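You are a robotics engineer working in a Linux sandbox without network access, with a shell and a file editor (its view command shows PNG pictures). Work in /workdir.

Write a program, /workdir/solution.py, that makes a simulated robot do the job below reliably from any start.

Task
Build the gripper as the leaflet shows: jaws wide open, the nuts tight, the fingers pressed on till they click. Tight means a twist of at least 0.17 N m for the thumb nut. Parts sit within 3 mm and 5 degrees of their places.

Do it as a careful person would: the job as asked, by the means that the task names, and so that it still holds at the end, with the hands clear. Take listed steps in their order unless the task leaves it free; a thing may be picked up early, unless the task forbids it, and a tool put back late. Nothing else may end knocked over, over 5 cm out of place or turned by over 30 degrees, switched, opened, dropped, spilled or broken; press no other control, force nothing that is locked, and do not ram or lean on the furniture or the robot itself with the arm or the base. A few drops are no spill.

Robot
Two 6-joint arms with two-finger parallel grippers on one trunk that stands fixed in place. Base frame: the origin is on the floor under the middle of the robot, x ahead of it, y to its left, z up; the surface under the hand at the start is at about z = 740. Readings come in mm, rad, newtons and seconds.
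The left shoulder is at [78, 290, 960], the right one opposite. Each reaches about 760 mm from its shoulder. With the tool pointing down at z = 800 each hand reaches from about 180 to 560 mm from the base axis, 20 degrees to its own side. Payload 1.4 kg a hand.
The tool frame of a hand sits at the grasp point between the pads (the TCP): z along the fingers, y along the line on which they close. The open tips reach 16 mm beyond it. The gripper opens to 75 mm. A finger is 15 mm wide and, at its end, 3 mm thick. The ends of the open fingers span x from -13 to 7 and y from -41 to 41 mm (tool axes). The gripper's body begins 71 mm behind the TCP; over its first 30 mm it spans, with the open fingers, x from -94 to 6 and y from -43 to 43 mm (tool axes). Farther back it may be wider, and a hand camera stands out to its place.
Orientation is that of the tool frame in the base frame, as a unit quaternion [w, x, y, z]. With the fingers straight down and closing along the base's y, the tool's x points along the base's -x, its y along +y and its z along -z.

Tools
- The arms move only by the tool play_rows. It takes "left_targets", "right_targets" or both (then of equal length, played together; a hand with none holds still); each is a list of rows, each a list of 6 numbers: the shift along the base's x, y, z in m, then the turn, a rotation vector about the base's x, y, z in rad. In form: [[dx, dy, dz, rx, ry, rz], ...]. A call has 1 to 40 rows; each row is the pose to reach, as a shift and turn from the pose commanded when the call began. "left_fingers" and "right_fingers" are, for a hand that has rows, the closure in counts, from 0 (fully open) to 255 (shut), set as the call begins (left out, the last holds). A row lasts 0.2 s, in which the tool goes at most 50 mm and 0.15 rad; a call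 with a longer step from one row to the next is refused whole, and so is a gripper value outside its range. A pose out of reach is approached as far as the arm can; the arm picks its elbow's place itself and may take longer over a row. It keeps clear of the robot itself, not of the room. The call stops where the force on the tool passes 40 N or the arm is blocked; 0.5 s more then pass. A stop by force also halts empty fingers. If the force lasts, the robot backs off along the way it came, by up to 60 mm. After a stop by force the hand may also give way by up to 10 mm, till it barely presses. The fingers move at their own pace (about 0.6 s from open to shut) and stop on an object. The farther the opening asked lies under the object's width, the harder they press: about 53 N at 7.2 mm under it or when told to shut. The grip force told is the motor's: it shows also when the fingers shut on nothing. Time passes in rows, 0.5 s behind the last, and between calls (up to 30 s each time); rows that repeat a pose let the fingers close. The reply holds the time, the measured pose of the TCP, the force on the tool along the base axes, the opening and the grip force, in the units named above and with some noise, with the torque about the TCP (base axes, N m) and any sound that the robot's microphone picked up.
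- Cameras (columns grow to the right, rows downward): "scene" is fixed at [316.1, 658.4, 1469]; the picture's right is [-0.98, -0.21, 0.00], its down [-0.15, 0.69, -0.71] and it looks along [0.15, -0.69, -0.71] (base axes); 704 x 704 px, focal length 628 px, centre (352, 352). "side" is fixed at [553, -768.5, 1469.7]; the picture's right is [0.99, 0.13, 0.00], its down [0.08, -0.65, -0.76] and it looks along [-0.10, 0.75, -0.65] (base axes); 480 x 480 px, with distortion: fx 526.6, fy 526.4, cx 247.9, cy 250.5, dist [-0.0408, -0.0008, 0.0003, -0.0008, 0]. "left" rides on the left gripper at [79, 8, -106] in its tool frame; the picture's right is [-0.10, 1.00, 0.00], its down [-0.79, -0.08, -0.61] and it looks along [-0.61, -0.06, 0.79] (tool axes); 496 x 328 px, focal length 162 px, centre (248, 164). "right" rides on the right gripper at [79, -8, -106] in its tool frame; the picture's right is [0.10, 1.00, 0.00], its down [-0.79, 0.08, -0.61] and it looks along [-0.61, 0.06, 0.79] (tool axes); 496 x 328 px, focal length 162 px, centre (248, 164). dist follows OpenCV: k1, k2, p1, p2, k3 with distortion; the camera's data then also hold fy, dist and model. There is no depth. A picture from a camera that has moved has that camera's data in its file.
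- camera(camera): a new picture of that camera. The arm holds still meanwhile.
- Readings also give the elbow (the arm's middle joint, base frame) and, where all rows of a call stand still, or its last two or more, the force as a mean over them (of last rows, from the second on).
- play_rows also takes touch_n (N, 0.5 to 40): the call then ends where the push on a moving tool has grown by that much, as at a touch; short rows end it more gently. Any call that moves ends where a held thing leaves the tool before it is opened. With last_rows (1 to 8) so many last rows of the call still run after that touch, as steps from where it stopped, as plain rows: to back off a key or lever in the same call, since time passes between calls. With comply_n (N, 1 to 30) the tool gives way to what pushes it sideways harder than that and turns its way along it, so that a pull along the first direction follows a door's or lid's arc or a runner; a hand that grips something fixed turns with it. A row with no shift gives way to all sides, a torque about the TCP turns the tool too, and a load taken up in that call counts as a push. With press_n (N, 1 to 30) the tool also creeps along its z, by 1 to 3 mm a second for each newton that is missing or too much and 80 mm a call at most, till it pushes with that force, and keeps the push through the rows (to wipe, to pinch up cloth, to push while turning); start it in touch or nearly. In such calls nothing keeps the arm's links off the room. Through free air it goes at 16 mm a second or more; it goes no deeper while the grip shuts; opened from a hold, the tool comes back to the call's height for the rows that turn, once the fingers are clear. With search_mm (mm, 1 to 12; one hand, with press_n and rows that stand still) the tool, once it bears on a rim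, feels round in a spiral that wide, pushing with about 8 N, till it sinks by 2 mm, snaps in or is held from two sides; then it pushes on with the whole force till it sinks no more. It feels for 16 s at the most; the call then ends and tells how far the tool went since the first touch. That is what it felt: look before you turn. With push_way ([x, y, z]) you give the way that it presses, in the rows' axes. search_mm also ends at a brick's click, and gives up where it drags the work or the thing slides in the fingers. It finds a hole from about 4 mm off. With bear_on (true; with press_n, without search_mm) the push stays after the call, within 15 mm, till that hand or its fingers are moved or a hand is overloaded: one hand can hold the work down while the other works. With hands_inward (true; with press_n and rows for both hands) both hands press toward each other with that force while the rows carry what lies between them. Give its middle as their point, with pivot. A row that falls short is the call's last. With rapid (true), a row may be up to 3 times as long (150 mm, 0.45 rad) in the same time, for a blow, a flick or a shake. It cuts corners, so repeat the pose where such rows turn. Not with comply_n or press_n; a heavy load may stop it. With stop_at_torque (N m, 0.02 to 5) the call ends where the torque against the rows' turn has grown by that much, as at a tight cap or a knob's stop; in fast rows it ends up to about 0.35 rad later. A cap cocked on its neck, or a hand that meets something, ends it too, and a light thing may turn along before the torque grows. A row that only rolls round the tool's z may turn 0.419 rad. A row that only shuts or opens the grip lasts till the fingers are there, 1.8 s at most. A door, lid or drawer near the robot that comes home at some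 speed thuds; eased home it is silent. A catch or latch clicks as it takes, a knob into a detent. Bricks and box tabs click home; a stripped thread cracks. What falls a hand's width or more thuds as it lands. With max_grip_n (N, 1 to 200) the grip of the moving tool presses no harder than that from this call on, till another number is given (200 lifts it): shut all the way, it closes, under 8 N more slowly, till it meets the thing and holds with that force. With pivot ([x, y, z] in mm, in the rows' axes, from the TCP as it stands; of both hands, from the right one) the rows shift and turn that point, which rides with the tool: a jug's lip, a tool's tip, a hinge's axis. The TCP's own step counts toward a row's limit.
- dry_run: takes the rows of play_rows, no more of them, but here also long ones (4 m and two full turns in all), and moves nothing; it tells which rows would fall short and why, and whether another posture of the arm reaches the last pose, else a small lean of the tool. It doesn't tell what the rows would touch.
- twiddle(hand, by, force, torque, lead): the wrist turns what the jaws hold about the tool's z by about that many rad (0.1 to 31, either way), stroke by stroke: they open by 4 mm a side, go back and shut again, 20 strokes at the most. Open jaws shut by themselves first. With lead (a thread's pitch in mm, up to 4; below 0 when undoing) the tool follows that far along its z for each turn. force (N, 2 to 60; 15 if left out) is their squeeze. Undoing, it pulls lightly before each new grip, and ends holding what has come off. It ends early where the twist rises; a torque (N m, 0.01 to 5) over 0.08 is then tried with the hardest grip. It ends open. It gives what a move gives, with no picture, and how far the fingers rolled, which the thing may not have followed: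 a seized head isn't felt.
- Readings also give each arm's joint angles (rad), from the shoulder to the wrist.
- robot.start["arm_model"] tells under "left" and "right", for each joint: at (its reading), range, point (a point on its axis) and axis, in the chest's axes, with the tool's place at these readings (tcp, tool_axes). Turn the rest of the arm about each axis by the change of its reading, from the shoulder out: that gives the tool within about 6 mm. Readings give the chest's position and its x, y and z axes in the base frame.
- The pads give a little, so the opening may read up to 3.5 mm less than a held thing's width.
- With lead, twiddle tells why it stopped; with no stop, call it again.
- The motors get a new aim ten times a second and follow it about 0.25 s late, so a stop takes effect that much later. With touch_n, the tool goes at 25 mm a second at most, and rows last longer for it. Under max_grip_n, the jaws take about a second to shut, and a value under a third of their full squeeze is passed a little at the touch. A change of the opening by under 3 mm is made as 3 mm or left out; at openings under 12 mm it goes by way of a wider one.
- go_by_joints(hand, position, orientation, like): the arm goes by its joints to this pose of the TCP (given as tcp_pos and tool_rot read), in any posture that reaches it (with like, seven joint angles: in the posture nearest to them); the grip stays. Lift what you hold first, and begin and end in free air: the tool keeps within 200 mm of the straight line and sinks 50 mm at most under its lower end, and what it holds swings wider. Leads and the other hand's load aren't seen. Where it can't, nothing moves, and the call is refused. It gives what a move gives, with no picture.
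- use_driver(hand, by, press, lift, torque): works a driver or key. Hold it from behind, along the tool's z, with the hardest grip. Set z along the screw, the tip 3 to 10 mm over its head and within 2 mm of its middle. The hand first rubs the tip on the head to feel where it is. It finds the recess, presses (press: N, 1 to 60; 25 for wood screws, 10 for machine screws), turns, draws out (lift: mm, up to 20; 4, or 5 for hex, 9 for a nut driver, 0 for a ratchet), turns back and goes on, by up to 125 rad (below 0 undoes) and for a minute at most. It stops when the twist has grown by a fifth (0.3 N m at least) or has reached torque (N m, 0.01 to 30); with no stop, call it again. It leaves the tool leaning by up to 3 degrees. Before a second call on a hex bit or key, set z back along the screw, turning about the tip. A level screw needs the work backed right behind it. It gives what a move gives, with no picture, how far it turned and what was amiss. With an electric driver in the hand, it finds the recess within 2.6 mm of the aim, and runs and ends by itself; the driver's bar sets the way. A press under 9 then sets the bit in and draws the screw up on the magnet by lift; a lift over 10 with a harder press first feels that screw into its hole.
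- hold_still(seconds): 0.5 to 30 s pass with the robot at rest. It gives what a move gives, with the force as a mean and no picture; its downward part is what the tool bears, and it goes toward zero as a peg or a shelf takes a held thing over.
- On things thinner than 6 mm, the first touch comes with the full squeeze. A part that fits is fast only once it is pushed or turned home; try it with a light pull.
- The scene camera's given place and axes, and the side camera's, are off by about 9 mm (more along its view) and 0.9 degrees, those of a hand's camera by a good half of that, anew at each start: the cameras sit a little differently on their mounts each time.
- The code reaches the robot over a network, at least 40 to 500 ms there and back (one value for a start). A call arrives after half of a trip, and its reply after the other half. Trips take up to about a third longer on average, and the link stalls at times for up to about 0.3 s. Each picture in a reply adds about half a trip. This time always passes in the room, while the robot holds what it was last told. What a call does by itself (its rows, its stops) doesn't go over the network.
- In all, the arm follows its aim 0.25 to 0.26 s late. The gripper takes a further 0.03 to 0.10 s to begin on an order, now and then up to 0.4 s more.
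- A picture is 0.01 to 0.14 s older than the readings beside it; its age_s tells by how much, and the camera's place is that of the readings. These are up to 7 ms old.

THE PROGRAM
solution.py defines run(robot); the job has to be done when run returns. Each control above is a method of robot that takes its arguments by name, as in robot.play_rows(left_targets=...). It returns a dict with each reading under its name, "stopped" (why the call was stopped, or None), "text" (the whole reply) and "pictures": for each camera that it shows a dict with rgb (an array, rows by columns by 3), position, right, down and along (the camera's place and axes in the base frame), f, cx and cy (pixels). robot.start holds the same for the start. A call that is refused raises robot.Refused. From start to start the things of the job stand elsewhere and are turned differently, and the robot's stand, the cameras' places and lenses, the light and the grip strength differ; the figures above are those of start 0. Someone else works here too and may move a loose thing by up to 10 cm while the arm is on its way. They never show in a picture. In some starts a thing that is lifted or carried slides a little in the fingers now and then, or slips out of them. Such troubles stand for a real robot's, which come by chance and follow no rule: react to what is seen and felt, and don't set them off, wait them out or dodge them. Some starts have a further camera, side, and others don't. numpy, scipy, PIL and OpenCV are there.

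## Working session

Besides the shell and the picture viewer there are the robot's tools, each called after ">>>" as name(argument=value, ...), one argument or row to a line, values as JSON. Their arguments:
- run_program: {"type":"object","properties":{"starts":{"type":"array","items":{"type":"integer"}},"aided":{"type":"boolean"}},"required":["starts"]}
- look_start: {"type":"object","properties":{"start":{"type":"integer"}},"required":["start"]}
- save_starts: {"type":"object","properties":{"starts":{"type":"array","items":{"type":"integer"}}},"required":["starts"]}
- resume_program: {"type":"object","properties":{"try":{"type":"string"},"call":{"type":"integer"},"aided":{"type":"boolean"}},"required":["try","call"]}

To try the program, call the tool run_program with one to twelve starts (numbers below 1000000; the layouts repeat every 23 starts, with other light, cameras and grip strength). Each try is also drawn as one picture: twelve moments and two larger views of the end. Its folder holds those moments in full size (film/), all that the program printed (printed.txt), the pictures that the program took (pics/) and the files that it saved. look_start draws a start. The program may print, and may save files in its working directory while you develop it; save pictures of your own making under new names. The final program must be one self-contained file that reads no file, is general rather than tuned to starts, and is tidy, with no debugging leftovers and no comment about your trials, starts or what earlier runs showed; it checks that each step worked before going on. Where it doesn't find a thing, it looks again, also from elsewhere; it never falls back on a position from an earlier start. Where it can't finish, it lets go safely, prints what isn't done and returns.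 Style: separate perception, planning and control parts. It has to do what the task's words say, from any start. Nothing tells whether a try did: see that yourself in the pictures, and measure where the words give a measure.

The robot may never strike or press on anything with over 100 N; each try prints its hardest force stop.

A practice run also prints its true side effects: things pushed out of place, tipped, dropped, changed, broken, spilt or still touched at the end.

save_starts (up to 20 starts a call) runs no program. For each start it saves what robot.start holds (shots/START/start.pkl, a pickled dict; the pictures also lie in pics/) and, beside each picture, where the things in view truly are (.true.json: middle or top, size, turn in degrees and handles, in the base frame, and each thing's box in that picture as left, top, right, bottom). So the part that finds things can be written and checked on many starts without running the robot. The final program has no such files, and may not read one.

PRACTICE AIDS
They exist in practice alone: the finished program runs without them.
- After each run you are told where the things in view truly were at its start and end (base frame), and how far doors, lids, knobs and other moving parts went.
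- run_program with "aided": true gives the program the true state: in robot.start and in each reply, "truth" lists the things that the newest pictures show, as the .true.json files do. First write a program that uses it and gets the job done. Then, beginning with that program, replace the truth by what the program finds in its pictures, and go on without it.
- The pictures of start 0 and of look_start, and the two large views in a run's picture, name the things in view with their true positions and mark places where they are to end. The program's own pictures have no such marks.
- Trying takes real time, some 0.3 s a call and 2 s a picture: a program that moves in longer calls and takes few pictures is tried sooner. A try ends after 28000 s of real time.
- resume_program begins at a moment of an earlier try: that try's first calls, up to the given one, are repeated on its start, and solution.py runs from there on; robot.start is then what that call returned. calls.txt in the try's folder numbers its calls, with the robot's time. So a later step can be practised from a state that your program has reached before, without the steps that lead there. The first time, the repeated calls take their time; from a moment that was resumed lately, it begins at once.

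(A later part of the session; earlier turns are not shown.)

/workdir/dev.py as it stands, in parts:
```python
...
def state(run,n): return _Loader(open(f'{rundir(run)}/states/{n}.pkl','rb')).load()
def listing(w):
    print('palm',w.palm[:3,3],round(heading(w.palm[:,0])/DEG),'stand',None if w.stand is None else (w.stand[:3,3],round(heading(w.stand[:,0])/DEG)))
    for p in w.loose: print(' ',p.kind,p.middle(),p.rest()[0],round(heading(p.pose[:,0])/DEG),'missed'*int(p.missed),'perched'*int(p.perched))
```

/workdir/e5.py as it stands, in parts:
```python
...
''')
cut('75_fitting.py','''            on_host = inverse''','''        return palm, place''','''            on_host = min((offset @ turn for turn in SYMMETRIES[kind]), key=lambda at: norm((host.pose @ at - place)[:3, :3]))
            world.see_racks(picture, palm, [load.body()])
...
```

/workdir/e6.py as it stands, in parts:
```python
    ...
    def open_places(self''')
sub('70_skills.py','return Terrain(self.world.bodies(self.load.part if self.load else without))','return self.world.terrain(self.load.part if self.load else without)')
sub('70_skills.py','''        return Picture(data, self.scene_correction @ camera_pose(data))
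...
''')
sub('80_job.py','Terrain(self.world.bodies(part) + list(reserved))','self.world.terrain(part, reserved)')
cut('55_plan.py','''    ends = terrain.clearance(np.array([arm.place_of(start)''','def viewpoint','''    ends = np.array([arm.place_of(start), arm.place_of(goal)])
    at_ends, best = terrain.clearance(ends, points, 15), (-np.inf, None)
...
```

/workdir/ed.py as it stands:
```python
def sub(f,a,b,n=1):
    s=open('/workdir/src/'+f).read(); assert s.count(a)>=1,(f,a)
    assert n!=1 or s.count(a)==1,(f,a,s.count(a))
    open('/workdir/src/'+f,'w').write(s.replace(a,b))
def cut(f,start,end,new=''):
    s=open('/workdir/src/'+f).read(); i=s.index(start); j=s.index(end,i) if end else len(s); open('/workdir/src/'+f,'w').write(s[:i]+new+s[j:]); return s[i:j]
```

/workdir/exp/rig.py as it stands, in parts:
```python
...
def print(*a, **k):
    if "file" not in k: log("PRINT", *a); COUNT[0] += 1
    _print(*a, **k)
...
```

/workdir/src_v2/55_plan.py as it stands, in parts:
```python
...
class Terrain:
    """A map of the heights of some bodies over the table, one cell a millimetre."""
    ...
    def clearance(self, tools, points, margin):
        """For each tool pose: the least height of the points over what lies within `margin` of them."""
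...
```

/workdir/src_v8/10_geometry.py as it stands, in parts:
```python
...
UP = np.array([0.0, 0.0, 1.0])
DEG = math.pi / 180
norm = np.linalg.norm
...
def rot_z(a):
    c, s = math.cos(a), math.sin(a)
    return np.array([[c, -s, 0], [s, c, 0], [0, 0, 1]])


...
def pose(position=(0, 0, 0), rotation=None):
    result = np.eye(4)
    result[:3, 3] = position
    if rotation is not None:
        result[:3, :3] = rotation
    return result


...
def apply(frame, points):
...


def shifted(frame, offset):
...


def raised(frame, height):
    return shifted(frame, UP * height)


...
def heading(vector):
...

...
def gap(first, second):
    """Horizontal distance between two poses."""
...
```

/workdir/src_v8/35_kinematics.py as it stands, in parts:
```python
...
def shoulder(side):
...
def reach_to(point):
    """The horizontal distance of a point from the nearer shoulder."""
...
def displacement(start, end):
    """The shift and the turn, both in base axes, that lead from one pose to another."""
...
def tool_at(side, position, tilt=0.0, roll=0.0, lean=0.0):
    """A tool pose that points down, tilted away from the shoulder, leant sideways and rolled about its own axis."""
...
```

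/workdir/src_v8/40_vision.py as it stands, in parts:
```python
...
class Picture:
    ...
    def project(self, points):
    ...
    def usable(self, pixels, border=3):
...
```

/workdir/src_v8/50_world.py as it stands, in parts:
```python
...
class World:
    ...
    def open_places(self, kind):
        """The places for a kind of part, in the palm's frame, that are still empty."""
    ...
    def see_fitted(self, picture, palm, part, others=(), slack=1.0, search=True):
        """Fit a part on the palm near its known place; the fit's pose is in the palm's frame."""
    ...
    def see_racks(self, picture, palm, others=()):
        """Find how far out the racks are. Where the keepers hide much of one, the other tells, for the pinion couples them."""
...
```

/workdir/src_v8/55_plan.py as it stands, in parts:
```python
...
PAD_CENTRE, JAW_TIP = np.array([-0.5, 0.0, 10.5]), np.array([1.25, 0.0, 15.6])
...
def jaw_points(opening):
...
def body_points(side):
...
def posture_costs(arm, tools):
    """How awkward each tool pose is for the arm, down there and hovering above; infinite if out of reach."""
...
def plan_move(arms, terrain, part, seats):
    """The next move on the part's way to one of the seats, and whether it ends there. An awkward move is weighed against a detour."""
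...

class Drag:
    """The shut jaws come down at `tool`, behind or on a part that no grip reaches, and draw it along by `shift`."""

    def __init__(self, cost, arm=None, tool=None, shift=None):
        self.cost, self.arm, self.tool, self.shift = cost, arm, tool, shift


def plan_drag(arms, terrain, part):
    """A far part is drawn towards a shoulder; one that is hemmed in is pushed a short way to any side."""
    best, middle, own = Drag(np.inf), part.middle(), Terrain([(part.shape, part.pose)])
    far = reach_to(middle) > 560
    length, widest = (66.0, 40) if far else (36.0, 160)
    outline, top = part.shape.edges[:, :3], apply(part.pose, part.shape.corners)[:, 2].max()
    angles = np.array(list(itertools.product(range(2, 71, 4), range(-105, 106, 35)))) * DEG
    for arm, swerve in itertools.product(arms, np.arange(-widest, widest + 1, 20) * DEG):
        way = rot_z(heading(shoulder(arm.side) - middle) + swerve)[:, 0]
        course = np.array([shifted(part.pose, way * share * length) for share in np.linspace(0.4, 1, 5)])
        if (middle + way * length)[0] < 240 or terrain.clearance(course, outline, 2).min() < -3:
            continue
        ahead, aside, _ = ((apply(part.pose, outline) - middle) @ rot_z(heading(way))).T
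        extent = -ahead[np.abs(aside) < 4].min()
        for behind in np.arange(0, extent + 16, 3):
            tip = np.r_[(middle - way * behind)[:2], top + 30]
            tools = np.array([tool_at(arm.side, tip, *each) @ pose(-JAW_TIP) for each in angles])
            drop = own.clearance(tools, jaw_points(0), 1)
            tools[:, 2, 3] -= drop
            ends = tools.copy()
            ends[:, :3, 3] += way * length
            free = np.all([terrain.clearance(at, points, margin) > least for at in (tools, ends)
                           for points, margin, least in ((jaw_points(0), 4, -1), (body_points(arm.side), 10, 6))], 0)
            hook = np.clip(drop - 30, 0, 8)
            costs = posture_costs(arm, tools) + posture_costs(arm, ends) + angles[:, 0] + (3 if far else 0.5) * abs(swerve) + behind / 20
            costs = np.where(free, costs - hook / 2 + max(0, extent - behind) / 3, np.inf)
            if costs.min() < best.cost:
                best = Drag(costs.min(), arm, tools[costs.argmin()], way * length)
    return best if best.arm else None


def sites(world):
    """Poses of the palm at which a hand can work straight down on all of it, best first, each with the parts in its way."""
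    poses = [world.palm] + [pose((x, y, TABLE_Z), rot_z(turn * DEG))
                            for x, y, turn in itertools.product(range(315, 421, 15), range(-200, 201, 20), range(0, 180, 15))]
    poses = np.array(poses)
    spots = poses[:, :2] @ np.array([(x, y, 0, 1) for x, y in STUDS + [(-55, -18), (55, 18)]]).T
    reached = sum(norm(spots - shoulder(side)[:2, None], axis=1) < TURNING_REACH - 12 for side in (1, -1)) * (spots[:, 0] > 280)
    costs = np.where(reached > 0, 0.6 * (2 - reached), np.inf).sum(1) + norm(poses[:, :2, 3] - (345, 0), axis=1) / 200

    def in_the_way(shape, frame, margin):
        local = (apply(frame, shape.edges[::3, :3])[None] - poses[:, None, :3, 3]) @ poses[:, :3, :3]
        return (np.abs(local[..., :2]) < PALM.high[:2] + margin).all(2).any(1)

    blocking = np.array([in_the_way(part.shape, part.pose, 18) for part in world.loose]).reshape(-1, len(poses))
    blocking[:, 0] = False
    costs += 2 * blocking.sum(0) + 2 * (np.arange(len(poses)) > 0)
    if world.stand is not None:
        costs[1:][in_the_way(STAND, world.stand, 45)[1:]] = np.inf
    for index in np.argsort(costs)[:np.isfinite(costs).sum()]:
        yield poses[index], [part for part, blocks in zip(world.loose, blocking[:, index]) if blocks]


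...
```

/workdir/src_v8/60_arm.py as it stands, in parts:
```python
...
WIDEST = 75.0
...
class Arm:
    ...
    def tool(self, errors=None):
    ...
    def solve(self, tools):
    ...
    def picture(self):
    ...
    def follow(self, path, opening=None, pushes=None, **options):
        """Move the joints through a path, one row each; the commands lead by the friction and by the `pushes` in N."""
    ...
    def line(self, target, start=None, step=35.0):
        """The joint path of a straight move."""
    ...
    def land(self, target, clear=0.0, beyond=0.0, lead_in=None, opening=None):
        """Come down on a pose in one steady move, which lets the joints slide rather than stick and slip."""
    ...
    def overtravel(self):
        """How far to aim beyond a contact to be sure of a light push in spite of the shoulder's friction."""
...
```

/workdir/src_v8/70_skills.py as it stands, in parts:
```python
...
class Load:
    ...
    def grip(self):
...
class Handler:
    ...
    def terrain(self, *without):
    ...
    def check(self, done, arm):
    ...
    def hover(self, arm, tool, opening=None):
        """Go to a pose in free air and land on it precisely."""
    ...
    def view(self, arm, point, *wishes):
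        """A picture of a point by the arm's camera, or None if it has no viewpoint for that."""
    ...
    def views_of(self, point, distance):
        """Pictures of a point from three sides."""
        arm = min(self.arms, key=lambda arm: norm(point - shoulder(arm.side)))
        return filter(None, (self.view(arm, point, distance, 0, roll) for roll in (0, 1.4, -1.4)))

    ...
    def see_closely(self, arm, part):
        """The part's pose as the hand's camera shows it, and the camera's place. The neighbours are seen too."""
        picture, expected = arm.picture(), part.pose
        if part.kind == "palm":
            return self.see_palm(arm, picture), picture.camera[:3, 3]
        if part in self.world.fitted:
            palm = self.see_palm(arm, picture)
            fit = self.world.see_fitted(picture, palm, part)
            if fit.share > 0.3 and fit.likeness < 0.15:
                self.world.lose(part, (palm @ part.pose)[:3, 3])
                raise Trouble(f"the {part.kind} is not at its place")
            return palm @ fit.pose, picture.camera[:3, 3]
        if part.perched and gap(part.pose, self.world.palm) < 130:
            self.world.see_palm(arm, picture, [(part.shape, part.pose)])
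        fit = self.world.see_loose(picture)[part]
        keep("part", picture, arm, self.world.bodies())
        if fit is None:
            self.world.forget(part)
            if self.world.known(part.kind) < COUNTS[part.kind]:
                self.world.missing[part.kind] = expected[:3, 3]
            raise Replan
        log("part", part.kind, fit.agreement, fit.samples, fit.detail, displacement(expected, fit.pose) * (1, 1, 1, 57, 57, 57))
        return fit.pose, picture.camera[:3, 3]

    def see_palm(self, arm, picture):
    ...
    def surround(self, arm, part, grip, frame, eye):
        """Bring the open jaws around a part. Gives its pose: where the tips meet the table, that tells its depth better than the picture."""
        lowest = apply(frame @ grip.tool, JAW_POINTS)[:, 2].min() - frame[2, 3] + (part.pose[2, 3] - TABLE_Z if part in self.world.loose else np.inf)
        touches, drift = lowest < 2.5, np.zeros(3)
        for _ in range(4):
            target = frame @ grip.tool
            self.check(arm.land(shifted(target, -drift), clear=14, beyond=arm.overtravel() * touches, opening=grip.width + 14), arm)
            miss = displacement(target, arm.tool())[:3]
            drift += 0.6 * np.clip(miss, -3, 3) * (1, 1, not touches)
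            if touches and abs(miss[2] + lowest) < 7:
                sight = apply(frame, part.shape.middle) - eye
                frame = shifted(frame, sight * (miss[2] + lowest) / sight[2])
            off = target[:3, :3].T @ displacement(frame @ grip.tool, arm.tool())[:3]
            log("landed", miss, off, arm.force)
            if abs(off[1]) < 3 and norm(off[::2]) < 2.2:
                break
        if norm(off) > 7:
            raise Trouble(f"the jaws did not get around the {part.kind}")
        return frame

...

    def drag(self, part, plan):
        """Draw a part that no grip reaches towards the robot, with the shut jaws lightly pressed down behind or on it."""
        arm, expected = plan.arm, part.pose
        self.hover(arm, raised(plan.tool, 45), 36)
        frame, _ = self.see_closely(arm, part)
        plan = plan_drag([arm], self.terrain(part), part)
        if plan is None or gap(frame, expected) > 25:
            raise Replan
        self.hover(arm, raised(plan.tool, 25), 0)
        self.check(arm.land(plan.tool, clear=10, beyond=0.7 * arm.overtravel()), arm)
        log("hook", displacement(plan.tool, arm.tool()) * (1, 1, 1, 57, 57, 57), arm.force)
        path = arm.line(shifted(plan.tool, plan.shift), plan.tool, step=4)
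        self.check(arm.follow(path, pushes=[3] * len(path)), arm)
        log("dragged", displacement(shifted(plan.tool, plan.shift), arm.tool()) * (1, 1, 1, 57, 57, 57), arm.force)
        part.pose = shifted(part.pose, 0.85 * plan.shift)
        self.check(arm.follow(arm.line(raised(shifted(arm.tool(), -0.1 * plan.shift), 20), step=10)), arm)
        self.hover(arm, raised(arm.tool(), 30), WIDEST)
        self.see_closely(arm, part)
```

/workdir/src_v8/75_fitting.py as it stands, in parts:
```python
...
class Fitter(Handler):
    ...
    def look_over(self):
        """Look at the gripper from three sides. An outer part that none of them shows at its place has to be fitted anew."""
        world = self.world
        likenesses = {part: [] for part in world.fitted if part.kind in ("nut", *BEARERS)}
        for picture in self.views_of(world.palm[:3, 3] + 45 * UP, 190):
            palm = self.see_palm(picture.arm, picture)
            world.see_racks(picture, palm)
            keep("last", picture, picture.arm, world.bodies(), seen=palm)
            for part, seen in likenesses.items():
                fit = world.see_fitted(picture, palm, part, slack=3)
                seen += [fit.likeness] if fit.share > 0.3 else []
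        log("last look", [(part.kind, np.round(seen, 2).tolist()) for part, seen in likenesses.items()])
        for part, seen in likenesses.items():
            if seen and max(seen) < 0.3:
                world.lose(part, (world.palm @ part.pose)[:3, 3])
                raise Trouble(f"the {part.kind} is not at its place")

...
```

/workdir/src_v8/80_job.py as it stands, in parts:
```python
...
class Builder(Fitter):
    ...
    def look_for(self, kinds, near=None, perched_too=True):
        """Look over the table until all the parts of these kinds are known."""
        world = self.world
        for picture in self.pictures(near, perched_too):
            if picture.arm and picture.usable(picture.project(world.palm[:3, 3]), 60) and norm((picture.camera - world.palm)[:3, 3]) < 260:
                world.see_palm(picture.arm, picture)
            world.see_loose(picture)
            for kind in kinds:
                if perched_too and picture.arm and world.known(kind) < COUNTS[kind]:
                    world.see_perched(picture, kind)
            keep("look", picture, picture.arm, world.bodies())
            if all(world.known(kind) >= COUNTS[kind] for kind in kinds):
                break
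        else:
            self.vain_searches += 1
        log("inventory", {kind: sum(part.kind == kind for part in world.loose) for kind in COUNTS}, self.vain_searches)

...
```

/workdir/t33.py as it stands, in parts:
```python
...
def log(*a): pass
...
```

```bash
cd /workdir && sed -n '395,470p' runs/028_start121/full.txt | cut -c1-170; python3 t73.py; python3 - <<'E'
from dev import *
b=state('028_start121',312)
listing(b.world)
E
grep -n "STAND" src/30_parts.py
```

```text
 715 landed [ 0.27 -0.17  0.07] [-0.27 -0.17 -0.07] [ 0.1 -0.5  1.2]
 717 closed 9.4 9.6
 724 hover [-0.1 -1.2  0.1 -0.3  0.2  0.1]
 724 palm left 0.93 482 [ 0.02 -0.86  0.89  0.53 -0.21 -0.57]
 724 load 0.91 239 0.89 [ 0.11 -0.08  0.01  0.08  0.62  0.29]
 724 pic 78 both
 724 fitted rack 0.77 216 0.6 1.0 [-0.01 -0.21  0.01  0.04 -0.05 -0.18]
 724 rack x 9.63
 729 peck [-0.6 -0.2  2.9  0.1  0.1 -0.1] [-0.3  0.5  1.6] [-0.52 -0.24  0.  ]
 730 lowered 6 [-1.  -0.8  0.3 -0.2  0.2 -0. ] [ 0.  -0.6 10. ]
 731 push out 9.1
 739 palm left 0.9 615 [ 0.7 -1.3  1.8  0.2 -0.3 -0.3]
 739 rack 0.77 219 9.67
 739 rack 0.9 253 9.16
 739 pic 79 verify
 739 fitted rack 0.9 252 0.84 1.0 [ 0.01  0.02  0.09 -0.01  0.01 -0.04]
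 739 -- checkpoint 286 ['keeper'] cpu 121
 739 == keeper right 0.92 tilt [0, 0] 31 [ 518.6 -288.8  749. ] [305.   63.  764.7]
 754 hover [ 1.2  1.4  2.9  0.2 -0.3  0. ]
 754 missed nut [ 590.5 -104.3  747. ] 0.16 76 0.23
 754 pic 80 part
 754 part keeper 0.85 161 0.6 [  3.  -16.1  -1.1  -0.    0.    0.5]
 759 landed [1.7 0.9 2. ] [-1.1 -1.5 -2. ] [ 0.5 -0.4  1.9]
 762 landed [ 0.1   0.09 -0.87] [-0.11 -0.09  0.87] [-0.7  0.2  0.9]
 763 closed 29.8 31
 770 hover [ 0.63  0.49 -0.92  0.19 -0.29  0.16]
 770 palm right 0.82 478 [ 0.63  0.56  0.14  0.39 -0.25  0.12]
 770 load 0.78 116 0.54 [ 0.  -0.1  1.7 -0.   1.2  0.2]
 770 pic 81 both
 773 peck [ 1.8  0.9 16.2 -0.1 -0.1 -0.1] [-0.3  0.6  6.8] [0.14 0.49 0.  ]
 773 palm right 0.83 426 [ 0.5  1.1 -0.4  0.6 -0.3  0. ]
 773 load 0.8 115 0.66 [-0.09 -0.03 -0.06  0.    0.1   0.08]
 773 pic 82 both
 773 seen [ 1.9  0.4 16.7 -0.3  0.1 -0.1]
 777 peck [ 0.8  0.7 16.2 -0.  -0.4  0. ] [-1.   0.5  5.9] [0.44 0.79 0.  ]
 777 palm right 0.82 422 [ 0.54  0.7  -0.21  0.52 -0.21  0.08]
 777 load 0.8 115 0.63 [ 0.08  0.    0.04  0.01 -0.09  0.02]
 777 pic 83 both
 777 seen [ 0.2  1.  16.7 -0.  -0.5 -0.1]
 781 peck [-0.5 -0.1  6.5 -0.1 -0.1 -0. ] [-0.2  0.9  0. ] [0.16 0.72 0.  ]
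 782 lowered 6 [-0.4 -1.1  0.6  0.  -0.  -0.1] [ 1.5  2.7 10.5]
 788 palm right 0.82 483 [ 0.7 -0.8  1.7  0.5 -0.4 -0. ]
 788 rack 0.7 188 9.14
 788 rack 0.74 210 9.48
 788 pic 84 verify
 788 fitted keeper 0.92 158 0.97 0.97 [-0.1 -0.3  0.6  0.1  1.  -0.3]
 788 -- checkpoint 306 ['keeper'] cpu 125
 788 == keeper right 1.37 tilt [0, 0] 31 [ 582.6 -313.2  749. ] [384.9  16.3 764.7]
 797 hover [ 1.2  0.3 -1.3 -0.1 -0.2  0.1]
 797 pic 85 part
 797 part keeper 0.92 199 0.69 [ 5.7  0.7  0.7  0.5 -0.1 -0.5]
 800 landed [-1.1 -0.4 -5.5] [-0.6 -1.   5.5] [ 1.6 -0.6  1.4]
 804 landed [-1.5  0.2 -3.8] [-0.1 -1.5  3.8] [ 2.  -0.3  1.6]
 807 landed [-1.   1.1 -1.5] [ 1.  -1.2  1.6] [ 2.7 -0.2  3.8]
 808 closed 0.0 31
 808 TROUBLE 
 808 PRINT Trouble with the keeper: the jaws did not shut on the keeper as they should
 808 -- checkpoint 312 ['keeper'] cpu 126
 813 -- checkpoint 315 ['keeper'] cpu 126
 818 missed nut [ 590.5 -104.3  747. ] 0.0 99 0.0
 818 missed pad [651.5  31.9 753.8] 0.26 96 0.5
 818 found nut 0 [ 614.1 -144.1  747. ] 0
 818 found keeper 0 [ 605.8 -310.3  743. ] 0
 818 found pad 2 [665.1   2.3 752. ] 1
 818 pic 86 look
 818 inventory {'wheel': 0, 'pinion': 0, 'rack': 0, 'keeper': 1, 'nut': 4, 'finger': 2, 'pad': 2} 0
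 818 -- checkpoint 317 ['keeper'] cpu 126
 818 == drag keeper right [ 605.8 -310.3  743. ] [ 27.1 -23.7   0. ]
 833 hover [ 0.8 -0.5  1.9  0.2 -0.2 -0.2]
 833 pic 87 part
 833 part keeper 0.92 128 0.94 [-0.4  1.7 -4.2 -0.1  0.2 -0.3]
 845 hover [-0.98  0.51 -0.5   0.17  0.2  -0.04]
 847 hook [-0.4 -0.4 -3.5  0.1 -0.1  0. ] [-0.9  0.   1.8]
 850 dragged [-28.6   9.9  -4.2   0.5   6.3  -0.1] [-7.6  2.8  5.3]
 854 hover [ -3.9  -0.6 -10.    0.2   1.   -0.1]
 854 missed keeper [ 633.9 -319.5  743. ] 0.17 149 0.41
0 finger 36 560 lag -7 Fz -1.0 part short by None 3_start97
0 finger 66 602 lag 3 Fz 0.5 part short by -5 2_start72
0 finger 66 617 lag 1 Fz 0.3 part short by -10 3_start96
0 finger 66 661 lag 0 Fz 1.1 part short by -11 _start118
0 finger 66 671 lag 1 Fz 1.2 part short by -11 5_start95
0 keeper 36 539 lag 0 Fz -0.1 part short by -4 2_start83
0 keeper 36 541 lag 4 Fz 0.8 part short by -5 _start113
0 keeper 66 576 lag -3 Fz -0.2 part short by -18 _start116
0 keeper 66 579 lag -2 Fz 0.4 part short by -10 3_start93
0 keeper 66 586 lag 0 Fz 0.9 part short by -9 _start119
0 keeper 66 589 lag 1 Fz 0.2 part short by -7 3_start96
0 keeper 66 601 lag 0 Fz 1.4 part short by -22 2_start85
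0 keeper 66 601 lag 4 Fz 1.7 part short by -7 _start108
0 keeper 66 603 lag 1 Fz 0.4 part short by -10 _start104
0 keeper 66 605 lag -1 Fz 0.3 part short by -14 2_start83
0 keeper 66 606 lag -3 Fz 0.5 part short by -15 _start106
0 keeper 66 626 lag 1 Fz -0.1 part short by -11 3_start94
0 keeper 66 627 lag 1 Fz 0.7 part short by -10 _start117
0 nut 66 642 lag -7 Fz 0.0 part short by -19 _start114
0 nut 66 715 lag -7 Fz -1.2 part short by 48 _start101
0 nut 66 717 lag -2 Fz 0.4 part short by -22 _start124
0 nut 66 723 lag 4 Fz 0.5 part short by -5 _start104
0 nut 66 737 lag -5 Fz -0.6 part short by 38 _start104
20 nut 66 706 lag -2 Fz 0.4 part short by -20 _start101
20 wheel 66 709 lag 0 Fz 1.2 part short by -14 _start105
140 keeper 36 546 lag 28 Fz 5.3 part short by None _start121
140 keeper 36 548 lag 31 Fz 4.4 part short by 29 _start121
140 keeper 36 548 lag 32 Fz 3.8 part short by 29 _start121
140 keeper 36 548 lag 32 Fz 4.6 part short by 30 _start121
140 keeper 36 554 lag 29 Fz 5.1 part short by 27 _start121
140 keeper 36 555 lag 6 Fz 2.8 part short by 2 _start121
160 keeper 36 548 lag 16 Fz 1.9 part short by 12 _start121
160 keeper 36 548 lag 29 Fz 3.2 part short by 27 _start121
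160 keeper 36 550 lag 24 Fz 5.2 part short by 21 _start121
160 keeper 36 551 lag 28 Fz 4.1 part short by 25 _start121
160 keeper 36 552 lag 24 Fz 5.8 part short by 22 _start121
160 keeper 36 552 lag 31 Fz 5.6 part short by None _start121
46
palm [344.916  39.569 740.   ] 60 stand (array([ 552.094, -309.048,  740.   ]), -98)
  nut [290.881 -75.994 746.95 ] 0 0  
  nut [ 358.873 -124.292  746.95 ] 0 0  
  nut [ 369.164 -193.028  746.95 ] 0 0  
  finger [573.938 272.776 750.   ] 1 88  
  finger [ 541.481 -199.084  750.   ] 1 -167  
  pad [412.806 263.084 753.75 ] 0 171  
  nut [ 590.493 -104.337  746.95 ] 0 0 missed 
  pad [651.491  31.869 753.75 ] 0 125  
67:STAND = Shape("steel", 3).box(-42, -34, -46, 46, 0, 9).box(34, 42, -46, 46, 0, 9).box(-34, 34, -5, 5, 0, 4).finish()
78:STAND_HEIGHT, STAND_OFFSET = 9.0, 30.5
98:    "keeper": [(rest("keeper", UPRIGHT), HALF), (rest("keeper", UPRIGHT, STAND_HEIGHT), HALF)],
```

```bash
cd /workdir && cat ed.py && nproc && (for i in 0 4 8 12 16 20; do python3 t33.py $(seq $i $((i+3)) | awk '$1<23') > v/t33_old_$i.txt 2>&1 & done; wait; cat v/t33_old_*.txt | sort -n | grep -o -E "^[0-9]+ |DRAG[a-z]+\[[^]]*\]|NO .*|FAIL" | tr '\n' ' ' | sed -E 's/ ([0-9]+)  /\n\1 /g')
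```

```text
def sub(f,a,b,n=1):
    s=open('/workdir/src/'+f).read(); assert s.count(a)>=1,(f,a)
    assert n!=1 or s.count(a)==1,(f,a,s.count(a))
    open('/workdir/src/'+f,'w').write(s.replace(a,b))
def cut(f,start,end,new=''):
    s=open('/workdir/src/'+f).read(); i=s.index(start); j=s.index(end,i) if end else len(s); open('/workdir/src/'+f,'w').write(s[:i]+new+s[j:]); return s[i:j]
2
0 
1 DRAGkee[t34 r-33 b30 z6]
2 DRAGkee[t42 r0 b33 z7]
3 DRAGfin[t38 r102 b15 z10] DRAGfin[t34 r-33 b15 z11]
4 DRAGkee[t34 r33 b30 z6] DRAGfin[t42 r0 b36 z12] DRAGfin[t22 r-66 b33 z12]
5 6  DRAGkee[t14 r-66 b24 z6]
7 8 
9 DRAGnut[t62 r68 b12 z17]
10 11 
12 DRAGkee[t38 r33 b30 z7] DRAGnut[t58 r103 b3 z17]
13 DRAGwhe[t54 r-68 b9 z14] DRAGkee[t22 r0 b24 z7]
14 DRAGkee[t18 r-66 b24 z7] DRAGkee[t42 r0 b30 z7] DRAGkee[t18 r-66 b24 z7]
15 16 
17 18 
19 DRAGnut[t42 r102 b27 z3]
20 21  DRAGkee[t22 r-0 b27 z2] DRAGfin[t38 r102 b36 z12]
22 
```

```bash
cd /workdir && cat > e_v9.py <<'E'
from ed import *
cut('55_plan.py','class Drag:','def sites(','''class Drag:
    """The shut jaws come down at `tool`, behind or on a part that no grip reaches, and draw it along by `shift` with a light push in N."""

    def __init__(self, cost, arm=None, tool=None, shift=None, push=0.0):
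        self.cost, self.arm, self.tool, self.shift, self.push = cost, arm, tool, shift, push


def can_slide(terrain, part, start, shift):
    course = np.array([shifted(start, share * shift) for share in np.linspace(0.4, 1, 5)])
    return apply(course[-1], part.shape.middle)[0] > 240 and terrain.clearance(course, part.shape.edges[:, :3], 2).min() > -3


def ways_in(terrain, part, inward):
    """Shifts, each with a cost, by which a part can slide about in the direction `inward`."""
    length, weight = (66, 3) if reach_to(part.middle()) > 560 else (36, 0.5)
    shifts = {swerve: rot_z(swerve) @ inward * length for swerve in np.arange(-40, 41, 20) * DEG}
    return [(shift, weight * abs(swerve)) for swerve, shift in shifts.items() if can_slide(terrain, part, part.pose, shift)]


def ways_round(terrain, part, inward):
    """Shifts to the side; each costs the more, the farther the part has to go that way until it can slide inward."""
    backed = (shifted(part.pose, -inward * back) for back in range(0, 16, 3))  # it may seem to overlap what it lies against
    start = next((frame for frame in backed if can_slide(terrain, part, frame, 0 * inward)), part.pose)
    for swerve in np.array([60, -60, 80, -80, 100, -100, 120, -120]) * DEG:
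        way = rot_z(swerve) @ inward
        if can_slide(terrain, part, start, 48 * way):
            detour = next((far for far in range(40, 200, 10) if can_slide(terrain, part, shifted(start, far * way), 50 * inward)), 200)
            yield 48 * way, detour / 8 + 2 * abs(swerve)


def drag_by(arm, terrain, part, shift):
    """The best place for the jaws to draw a part by a shift."""
    best, middle, own, way = Drag(np.inf), part.middle(), Terrain([(part.shape, part.pose)]), shift / norm(shift)
    top = apply(part.pose, part.shape.corners)[:, 2].max()
    angles = np.array(list(itertools.product(range(2, 71, 4), range(-105, 106, 35)))) * DEG
    ahead, aside, _ = ((apply(part.pose, part.shape.edges[:, :3]) - middle) @ rot_z(heading(way))).T
    extent = -ahead[np.abs(aside) < 4].min()
    push = max(1, 3 * math.cos(heading(way) - heading(shoulder(arm.side) - middle)))  # tips that do not trail dig in
    for behind in np.arange(0, extent + 16, 3):
        tip = np.r_[(middle - way * behind)[:2], top + 30]
        tools = np.array([tool_at(arm.side, tip, *each) @ pose(-JAW_TIP) for each in angles])
        drop = own.clearance(tools, jaw_points(0), 1)
        tools[:, 2, 3] -= drop
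        free = np.all([terrain.clearance(pose(share * shift) @ tools, points, margin) > least for share in (0, 0.5, 1)
                       for points, margin, least in ((jaw_points(0), 4, -1), (body_points(arm.side), 10, 6))], 0)
        hook = np.clip(drop - 30, 0, 8)
        costs = posture_costs(arm, tools) + posture_costs(arm, pose(shift) @ tools) + angles[:, 0] + behind / 20
        costs = np.where(free, costs - hook / 2 + max(0, extent - behind) / 3, np.inf)
        if costs.min() < best.cost:
            best = Drag(costs.min(), arm, tools[costs.argmin()], shift, push)
    return best


def plan_drag(arms, terrain, part):
    """A part is drawn towards a shoulder or, where that way is barred, to the side. None if neither can be done."""
    for ways in (ways_in, ways_round):
        plans = [(drag_by(arm, terrain, part, shift), cost) for arm in arms
                 for shift, cost in ways(terrain, part, rot_z(heading(shoulder(arm.side) - part.middle()))[:, 0])]
        if any(plan.arm for plan, _ in plans):
            return min(plans, key=lambda pair: pair[0].cost + pair[1])[0]
    return None


''')
cut('70_skills.py','    def drag(self',None,'''    def drag(self, part, plan):
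        """Draw a part that no grip reaches along the table, with the shut jaws lightly pressed down behind or on it."""
        arm, expected = plan.arm, part.pose
        self.hover(arm, raised(plan.tool, 45), 36)
        frame, _ = self.see_closely(arm, part)
        plan = plan_drag([arm], self.terrain(part), part)
        if plan is None or gap(frame, expected) > 25:
            raise Replan
        arm.shunned.append(plan.tool)
        self.hover(arm, raised(plan.tool, 25), 0)
        self.check(arm.land(plan.tool, clear=10, beyond=0.7 * arm.overtravel()), arm)
        log("hook", displacement(plan.tool, arm.tool()) * (1, 1, 1, 57, 57, 57), arm.force)
        path, start = arm.line(shifted(plan.tool, plan.shift), plan.tool, step=4), arm.tool()
        self.check(arm.follow(path, pushes=[plan.push] * len(path)), arm)
        log("dragged", displacement(shifted(plan.tool, plan.shift), arm.tool()) * (1, 1, 1, 57, 57, 57), arm.force)
        share = np.clip(displacement(start, arm.tool())[:3] @ plan.shift / norm(plan.shift) ** 2, 0, 1)
        part.pose = shifted(part.pose, 0.85 * share * plan.shift)
        self.check(arm.follow(arm.line(raised(shifted(arm.tool(), -0.1 * plan.shift), 20), step=10)), arm)
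        self.hover(arm, raised(arm.tool(), 30), WIDEST)
        if gap(self.see_closely(arm, part)[0], frame) > 12:
            arm.shunned.pop()


''')
sub('70_skills.py','''        """Pictures of a point from three sides."""
        arm = min(self.arms, key=lambda arm: norm(point - shoulder(arm.side)))
        return filter(None, (self.view(arm, point, distance, 0, roll) for roll in (0, 1.4, -1.4)))''',
'''        """Pictures of a point from three sides by the nearer hand, and then by the other."""
        near, far = sorted(self.arms, key=lambda arm: norm(point - shoulder(arm.side)))
        return filter(None, (self.view(arm, point, distance, 0, roll) for arm, roll in ((near, 0), (near, 1.4), (near, -1.4), (far, 0))))''')
sub('70_skills.py','''            palm = self.see_palm(arm, picture)
            fit = self.world.see_fitted(picture, palm, part)
''','''            palm = self.see_palm(arm, picture)
            self.world.see_racks(picture, palm)
            fit = self.world.see_fitted(picture, palm, part)
''')
sub('70_skills.py','''        touches, drift = lowest < 2.5, np.zeros(3)
''','''        touches, drift = lowest < 2.5, np.zeros(3)
        gape = 22 if part.kind == "keeper" and not (touches or part.perched) else 14  # brushed, a keeper may fall off the stand
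''')
sub('70_skills.py','opening=grip.width + 14)','opening=grip.width + gape)')
sub('75_fitting.py','for picture in self.views_of(world.palm[:3, 3] + 45 * UP, 190):','for picture in itertools.islice(self.views_of(world.palm[:3, 3] + 45 * UP, 190), 3):')
sub('80_job.py','''            if picture.arm and picture.usable(picture.project(world.palm[:3, 3]), 60) and norm((picture.camera - world.palm)[:3, 3]) < 260:
                world.see_palm(picture.arm, picture)
''','''            distance = norm((picture.camera - world.palm)[:3, 3])
            if picture.arm and picture.usable(picture.project(world.palm[:3, 3]), 60) and distance < 260:
                palm = world.see_palm(picture.arm, picture)
                if palm is not None and distance < 230:
                    world.see_racks(picture, palm)
''')
E
python3 e_v9.py && tail -c 200 src/70_skills.py | cat -A | tail -4; grep -n "def gap" -A4 src/10_geometry.py; grep -n "def displacement" -A4 src/10_geometry.py
(for i in 0 4 8 12 16 20; do python3 t33.py $(seq $i $((i+3)) | awk '$1<23') > v/t33_new_$i.txt 2>&1 & done; wait; diff <(cat v/t33_old_*.txt | sort -n | sed -E 's/ [0-9]+s$//') <(cat v/t33_new_*.txt | sort -n| sed -E 's/ [0-9]+s$//'))
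```

```text
        if gap(self.see_closely(arm, part)[0], frame) > 12:$
            arm.shunned.pop()$
$
$
88:def gap(first, second):
89-    """Horizontal distance between two poses."""
90-    return norm(first[:2, 3] - second[:2, 3])
91-
92-
```

```bash
cd /workdir && cat > t74.py <<'E'
from dev import *
import time
def log(*a): pass
for n in (317,333,389):
    b=state('028_start121',n);W=b.world
    part=[p for p in W.loose if p.kind=='keeper'][0]
    print('state',n,part.middle(),round(heading(part.pose[:,0])/DEG))
    for i in range(8):
        t=time.time()
        move,final=plan_move(b.arms,W.terrain(part),part,[W.palm@p for p in W.open_places('keeper')])
        if move: print('  move',final,round(move.cost,1));break
        d=plan_drag(b.arms,W.terrain(part),part)
        if not d: print('  none');break
        tip=apply(d.tool,JAW_TIP)
        print('  drag',d.arm.name,d.shift,'push',round(d.push,1),'tip',tip-part.middle(),'tilt',round(math.degrees(math.acos(-d.tool[2,2]))),'roll',round(d.arm.solve(d.tool)[5]/DEG),'%.1fs'%(time.time()-t))
        part.pose=shifted(part.pose,.8*d.shift)
E
python3 t74.py
```

```text
state 317 [ 605.766 -310.304  743.   ] 82
  drag right [ 23.211 -42.015   0.   ] push 1 tip [-11.606  21.007   3.445] tilt 22 roll 1 8.4s
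  drag right [ 20.703 -43.306   0.   ] push 1 tip [-16.821  35.186  -1.714] tilt 18 roll -64 8.7s
  drag right [-29.355 -37.978   0.   ] push 1.5 tip [29.355 37.978 -1.176] tilt 26 roll -65 9.3s
  drag right [-57.758 -31.938   0.   ] push 2.3 tip [26.253 14.517 -1.911] tilt 14 roll 102 6.7s
  move True 4.3
state 333 [ 608.302 -310.922  743.   ] 82
  drag right [ 23.167 -42.039   0.   ] push 1 tip [-13.032  23.647   4.442] tilt 38 roll -31 7.7s
  drag right [ 20.669 -43.322   0.   ] push 1 tip [-16.794  35.199  -1.714] tilt 18 roll -64 9.3s
  drag right [-29.375 -37.962   0.   ] push 1.5 tip [31.211 40.335 -1.176] tilt 26 roll 67 9.3s
  drag right [-57.766 -31.923   0.   ] push 2.3 tip [26.257 14.51  -1.441] tilt 22 roll 67 6.7s
  move True 5.9
state 389 [ 611.338 -303.599  743.   ] 82
  drag right [ 23.728 -41.725   0.   ] push 1 tip [-10.381  18.255   6.913] tilt 46 roll -31 8.1s
  drag right [ 21.26  -43.035   0.   ] push 1 tip [-15.945  32.276  -1.51 ] tilt 18 roll -64 8.5s
  drag right [ 18.808 -44.162   0.   ] push 1 tip [-16.457  38.642  -1.441] tilt 22 roll 67 11.4s
  drag right [-65.007 -11.406   0.   ] push 2.8 tip [26.594  4.666 -0.919] tilt 30 roll 67 7.1s
  drag right [-65.34   -9.313   0.   ] push 2.8 tip [23.76   3.387 -1.911] tilt 14 roll -99 7.3s
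  move True 3.3
```

```bash
cd /workdir && cat build.py; cat exp/rig.py 2>/dev/null | head -70; sed -n '315,319p' runs/028_start121/calls.txt | cut -c1-150
```

```text
"""build.py            final file;   build.py dev [state.pkl] ['extra code']   with the logging rig"""
import sys,glob,re
src=''.join(open(f).read() for f in sorted(glob.glob('/workdir/src/[0-9]*.py')))
if sys.argv[1:]:
    src+=open('/workdir/exp/rig.py').read()
    for a in sys.argv[2:]: src+=f'RESUME = {"/workdir/"+a!r}\n' if a.endswith('.pkl') else open(a).read() if a.endswith('.py') else a+'\n'
else: src=re.sub(r'^ *(log|keep|checkpoint)\(.*\n','',src,flags=re.M)
compile(src,'solution.py','exec');open('/workdir/solution.py','w').write(src);print(len(src.splitlines()),'lines')


# ---------------------------------------------------------------- development only
import pickle, time, traceback, sys, io
np.set_printoptions(precision=1, suppress=True, linewidth=200)
LOG, SHOTS, NOW, SPY = [], [], [0.0], [None]
OUT, LIMIT, COUNT = [], [2400, 7], [0]
def log(*a):
    if not a: return
    print("%4.0f" % NOW[0], *[round(float(x), 2) if isinstance(x, (float, np.floating)) else (np.array2string(x, precision=2) if isinstance(x, np.ndarray) and np.abs(x).max(initial=0) < 1 else x) for x in a], flush=True, file=OUT[0])
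_print = print
def print(*a, **k):
    if "file" not in k: log("PRINT", *a); COUNT[0] += 1
    _print(*a, **k)
class Spy:
    def __init__(s, robot):
        s.r, s.start, s.Refused, s.truth, s.n = robot, robot.start, robot.Refused, robot.start.get("truth"), 0
    def __getattr__(s, name):
        def call(**kw):
            t0 = time.time(); o = getattr(s.r, name)(**kw)
            s.n += 1
            NOW[0] = o.get("time_s", NOW[0])
            if o.get("truth"): s.truth = o["truth"]
            LOG.append(dict(name=name, kw=kw, o={k: v for k, v in o.items() if k != "pictures"}, n=s.n, t0=t0, t1=time.time()))
            if o.get("stopped"): log("STOP", s.n, name, o["stopped"][:110])
            extra = [k for k in o if k not in KEYS and not k.startswith(("left", "right", "stop"))]
            if extra: log("call", s.n, name, str({k: o[k] for k in extra})[:250])
            return o
        return call
KEYS = {"arm_model", "stopped", "text", "time_s", "chest position", "chest axes", "truth", "pictures", "taken"}
NAMED = dict(SHAPES, stand=STAND)
def keep(tag, picture, arm, bodies, **kw):
    if picture is None: return
    names = {id(v): k for k, v in NAMED.items()}
    SHOTS.append(dict(tag=tag, png=cv2.imencode(".png", picture.rgb.astype(np.uint8))[1], camera=picture.camera, f=picture.f, cx=picture.centre[0] + .5, cy=picture.centre[1] + .5, time=NOW[0], n=SPY[0].n,
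                      hand=arm and (arm.side, arm.opening, arm.tool()), bodies=[(names[id(s)], f.copy()) for s, f in bodies], truth=SPY[0].truth, **kw))
    log("pic", len(SHOTS) - 1, tag)
def dump():
    pickle.dump(dict(log=LOG, shots=SHOTS), open("log.pkl", "wb"))
class Saver(pickle.Pickler):
    def persistent_id(s, o):
        if o is SPY[0]: return ("robot", "")
        if isinstance(o, Shape): return ("shape", [k for k, v in NAMED.items() if v is o][0])
        if isinstance(o, type) and globals().get(o.__name__) is o and o.__module__ == Shape.__module__: return ("class", o.__name__)
class Loader(pickle.Unpickler):
    def persistent_load(s, p): return SPY[0] if p[0] == "robot" else NAMED[p[1]] if p[0] == "shape" else globals()[p[1]]
def checkpoint(builder):
    import os; os.makedirs("states", exist_ok=True)
    with open("states/%d.pkl" % SPY[0].n, "wb") as f: Saver(f).dump(builder)
    if NOW[0] > LIMIT[0] or COUNT[0] > LIMIT[1]: raise RuntimeError("dev limit")
    log("-- checkpoint", SPY[0].n, builder.to_do()[:1], "cpu", round(time.process_time()))
RESUME = None
final_run = run
def run(robot):
    SPY[0] = spy = Spy(robot); OUT[:] = [open('full.txt', 'w')]
    try:
        if RESUME:
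            spy.n = int(RESUME.split("/")[-1][:-4]); builder = Loader(open(RESUME, "rb")).load(); builder.work()
        else: final_run(spy)
    except Exception:
        log(traceback.format_exc()); _print('END', traceback.format_exc().strip().splitlines()[-1][:80])
    dump()
315 813.0 s play_rows
316 818.0 s play_rows
317 818.2 s camera
318 832.9 s play_rows
319 833.1 s camera
```

```bash
cd /workdir && python3 build.py && python3 undef.py && cp -r src src_v9 && python3 build.py dev runs/028_start121/states/317.pkl 'LIMIT[:]=1080,16'
```

```text
2556 lines
undefined set()
attrs {'ORIGIN', 'SIZE'}
unused {'run', '_', '__len__'}
2669 lines
```

>>> resume_program(
  try="028_start121",
  call=317,
)

```text
start 121: the program ran to its end; ended at 1111 s after 75 calls; force stops 0; side effects: none; picture: runs/029_start121/film.png
truly, at the start (base frame, mm): gripper palm middle [515.0, -50.0, 760.0], turned -90.0 degrees; pinion middle [615.0, 16.0, 746.0], turned -168.0 degrees; toothed rack middle [384.0, 93.0, 757.0], turned -86.0 degrees; finger pad middle [673.0, 26.0, 753.0], turned 126.0 degrees; keeper strip middle [534.0, -291.0, 752.0], turned -97.0 degrees; toothed rack middle [578.0, 179.0, 757.0], turned 144.0 degrees; finger pad middle [415.0, 266.0, 753.0], turned -7.0 degrees; keeper strip middle [596.0, -298.0, 752.0], turned -97.0 degrees; guide wheel middle [386.0, -281.0, 746.0], turned 40.0 degrees; guide wheel middle [421.0, -32.0, 746.0], turned -145.0 degrees; guide wheel middle [468.0, -247.0, 746.0], turned -164.0 degrees; guide wheel middle [293.0, -356.0, 746.0], turned -41.0 degrees; gripper finger middle [553.0, -184.0, 750.0], turned -47.0 degrees; gripper finger middle [578.0, 280.0, 750.0], turned -151.0 degrees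; thumb nut middle [294.0, -62.0, 747.0], turned 0.0 degrees; thumb nut middle [378.0, -180.0, 747.0], turned 39.0 degrees
truly, at the end (base frame, mm): gripper palm middle [350.0, 46.0, 760.0], turned -119.0 degrees; pinion middle [350.0, 46.0, 758.0], turned -179.0 degrees; toothed rack middle [333.0, 65.0, 769.0], turned -119.0 degrees; finger pad middle [673.0, 26.0, 753.0], turned 126.0 degrees; keeper strip middle [309.0, 67.0, 768.0], turned -119.0 degrees; toothed rack middle [366.0, 26.0, 769.0], turned 61.0 degrees; finger pad middle [415.0, 266.0, 753.0], turned -7.0 degrees; keeper strip middle [573.0, -397.0, 743.0], turned -104.0 degrees; guide wheel middle [377.0, -1.0, 758.0], turned 76.0 degrees; guide wheel middle [403.0, 47.0, 758.0], turned -130.0 degrees; guide wheel middle [322.0, 92.0, 758.0], turned -61.0 degrees; guide wheel middle [296.0, 44.0, 758.0], turned 37.0 degrees; gripper finger middle [553.0, -184.0, 750.0], turned -47.0 degrees; gripper finger middle [578.0, 280.0, 750.0], turned -151.0 degrees; thumb nut middle [294.0, -62.0, 747.0], turned 0.0 degrees; thumb nut middle [378.0, -180.0, 747.0], turned 39.0 degrees
Trouble with the keeper: the jaws did not get around the keeper
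END RuntimeError: dev limit
```

```bash
cd /workdir; python3 build.py; R=$(ls -d runs/029*); echo $R; grep -E "== |TROUBLE|Trouble|dragged|hook|REPLAN|part keeper|missed keeper|Error|closed" $R/full.txt | cut -c1-150 | head -50
```

```text
2556 lines
runs/029_start121
   0 == drag keeper right [ 605.8 -310.3  743. ] [ 23.2 -42.    0. ]
 834 part keeper 0.91 133 0.94 [-0.7  0.2 -3.6  0.  -0.2  0.1]
 843 hook [ 0.3 -0.1 -4.1 -0.2  0.   0. ] [-1.3 -0.7  2.7]
 846 dragged [-5.5  3.8 -5.5  0.9  1.5  0.7] [-2.3 -0.6  1.4]
 851 part keeper 0.93 146 0.88 [ 3.9  7.5 -4.1 -0.2 -0.2 -1.5]
 851 == drag keeper right [ 626.1 -333.7  743. ] [ 21.5 -42.9   0. ]
 866 part keeper 0.91 163 0.88 [ 1.6  0.2 -4.2 -0.1  0.2  0. ]
 875 hook [ 0.4  0.5 -3.5  0.1  0.  -0. ] [-0.9  0.7  2.7]
 878 dragged [ 1.9  1.4  2.2  0.5 -0.3  0.3] [-5.1  0.3  1.9]
 883 part keeper 0.89 164 0.74 [-2.3  6.1 -3.7 -0.2  0.1  0.1]
 883 == drag keeper right [ 643.7 -363.7  743. ] [ 19.3 -43.9   0. ]
 901 part keeper 0.92 148 0.92 [-0.6 -0.1 -4.8 -0.1  0.2 -0.1]
 913 hook [ 3.1 -0.6 -1.2  0.  -0.7 -0.1] [-0.9 -0.7  2.4]
 916 dragged [-0.7  2.2  0.1  0.2 -0.1  0.3] [-4.8  1.4  1.8]
 921 part keeper 0.92 145 0.87 [-0.1  4.4 -3.8  0.   0.1 -0.5]
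 921 == drag keeper right [ 658.  -393.6  743. ] [-43.4  49.7   0. ]
 938 part keeper 0.84 135 0.57 [ 2.9 -0.1 -6.1 -0.5  0.  -0.6]
 945 hook [-1.9  1.2 -4.2 -0.2  0.3 -0.1] [-4.   0.6  2.4]
 949 dragged [ 0.4 -6.3 -2.3 -1.2  0.  -0.8] [ 4.2 -1.1 -0.3]
 954 part keeper 0.82 125 0.81 [-11.5  -4.5  -1.4  -0.1  -0.   -4.3]
 954 == drag keeper right [ 616.5 -360.5  743. ] [-13.4 -46.1   0. ]
 971 part keeper 0.88 139 0.48 [ 2.2  0.  -0.3 -0.  -0.1  0.2]
 979 hook [ 0.3  0.6 -3.7 -0.1 -0.3 -0.1] [-2.4 -0.5  2.6]
 982 dragged [ 3.7 14.  -1.3  2.3 -0.4  1.2] [4.8 1.1 0.6]
 986 part keeper 0.91 132 0.8 [-1.3 -3.1 -1.6 -0.2 -0.1  0.4]
 986 == drag keeper right [ 609.3 -391.4  743. ] [-16.  -45.3   0. ]
 999 part keeper 0.87 136 0.74 [ 0.4  0.5 -2.  -0.1 -0.1 -0.1]
1008 hook [ 0.   0.5 -3.8 -0.5  0.1 -0.1] [0.2 0.3 4.1]
1011 dragged [ 2.5 12.1 -1.3  2.3 -0.3  1.2] [4.3 0.9 0.3]
1016 part keeper 0.91 135 0.79 [-0.7 -1.4 -2.4 -0.2 -0.1  0.8]
1016 == drag keeper right [ 598.8 -421.3  743. ] [-35.1   7.9   0. ]
1029 part keeper 0.87 180 0.79 [ 1.7 -0.5 -3.  -0.3 -0.1 -0.3]
1037 hook [-2.5  0.1 -4.1 -0.3  0.4 -0.2] [-5.3 -0.1  2.3]
1039 dragged [ 7.8  0.5 -1.8  0.5 -1.4  0.2] [ 4.6 -1.6  1.3]
1044 part keeper 0.87 180 0.74 [-3.7  1.8 -3.6 -0.3  0.  -0.9]
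1044 == keeper right 6.09 tilt [0, 0] 31 [ 575.2 -415.1  740. ] [384.9  16.3 764.7]
1052 part keeper 0.91 147 0.86 [  0.3   2.5 -10.5   0.    0.    0.6]
1067 TROUBLE 
1067 PRINT Trouble with the keeper: the jaws did not get around the keeper
1071 == keeper right 12.0 tilt [5, 5] 31 [ 575.5 -412.6  740. ] [384.9  16.3 764.7]
1076 missed keeper [ 575.5 -412.6  743. ] 0.06 190 0.04
1076 REPLAN
1076 == drag keeper right [ 616.4 -424.2  743. ] [-65.4  -8.5   0. ]
1095 part keeper 0.95 201 0.59 [-5.8  9.4 -3.9 -0.4 -0.1 -0.6]
1102 hook [-1.2 -0.6 -4.  -0.1 -0.1 -0. ] [-2.2  0.2  1.8]
1106 dragged [ 6.5  5.7 -1.7  0.8 -1.1  1.5] [4.4 0.6 0.9]
1111 part keeper 0.93 188 0.71 [-5.8  8.7 -3.5 -0.3 -0.1 -2.3]
    if NOW[0] > LIMIT[0] or COUNT[0] > LIMIT[1]: raise RuntimeError("dev limit")
RuntimeError: dev limit
```

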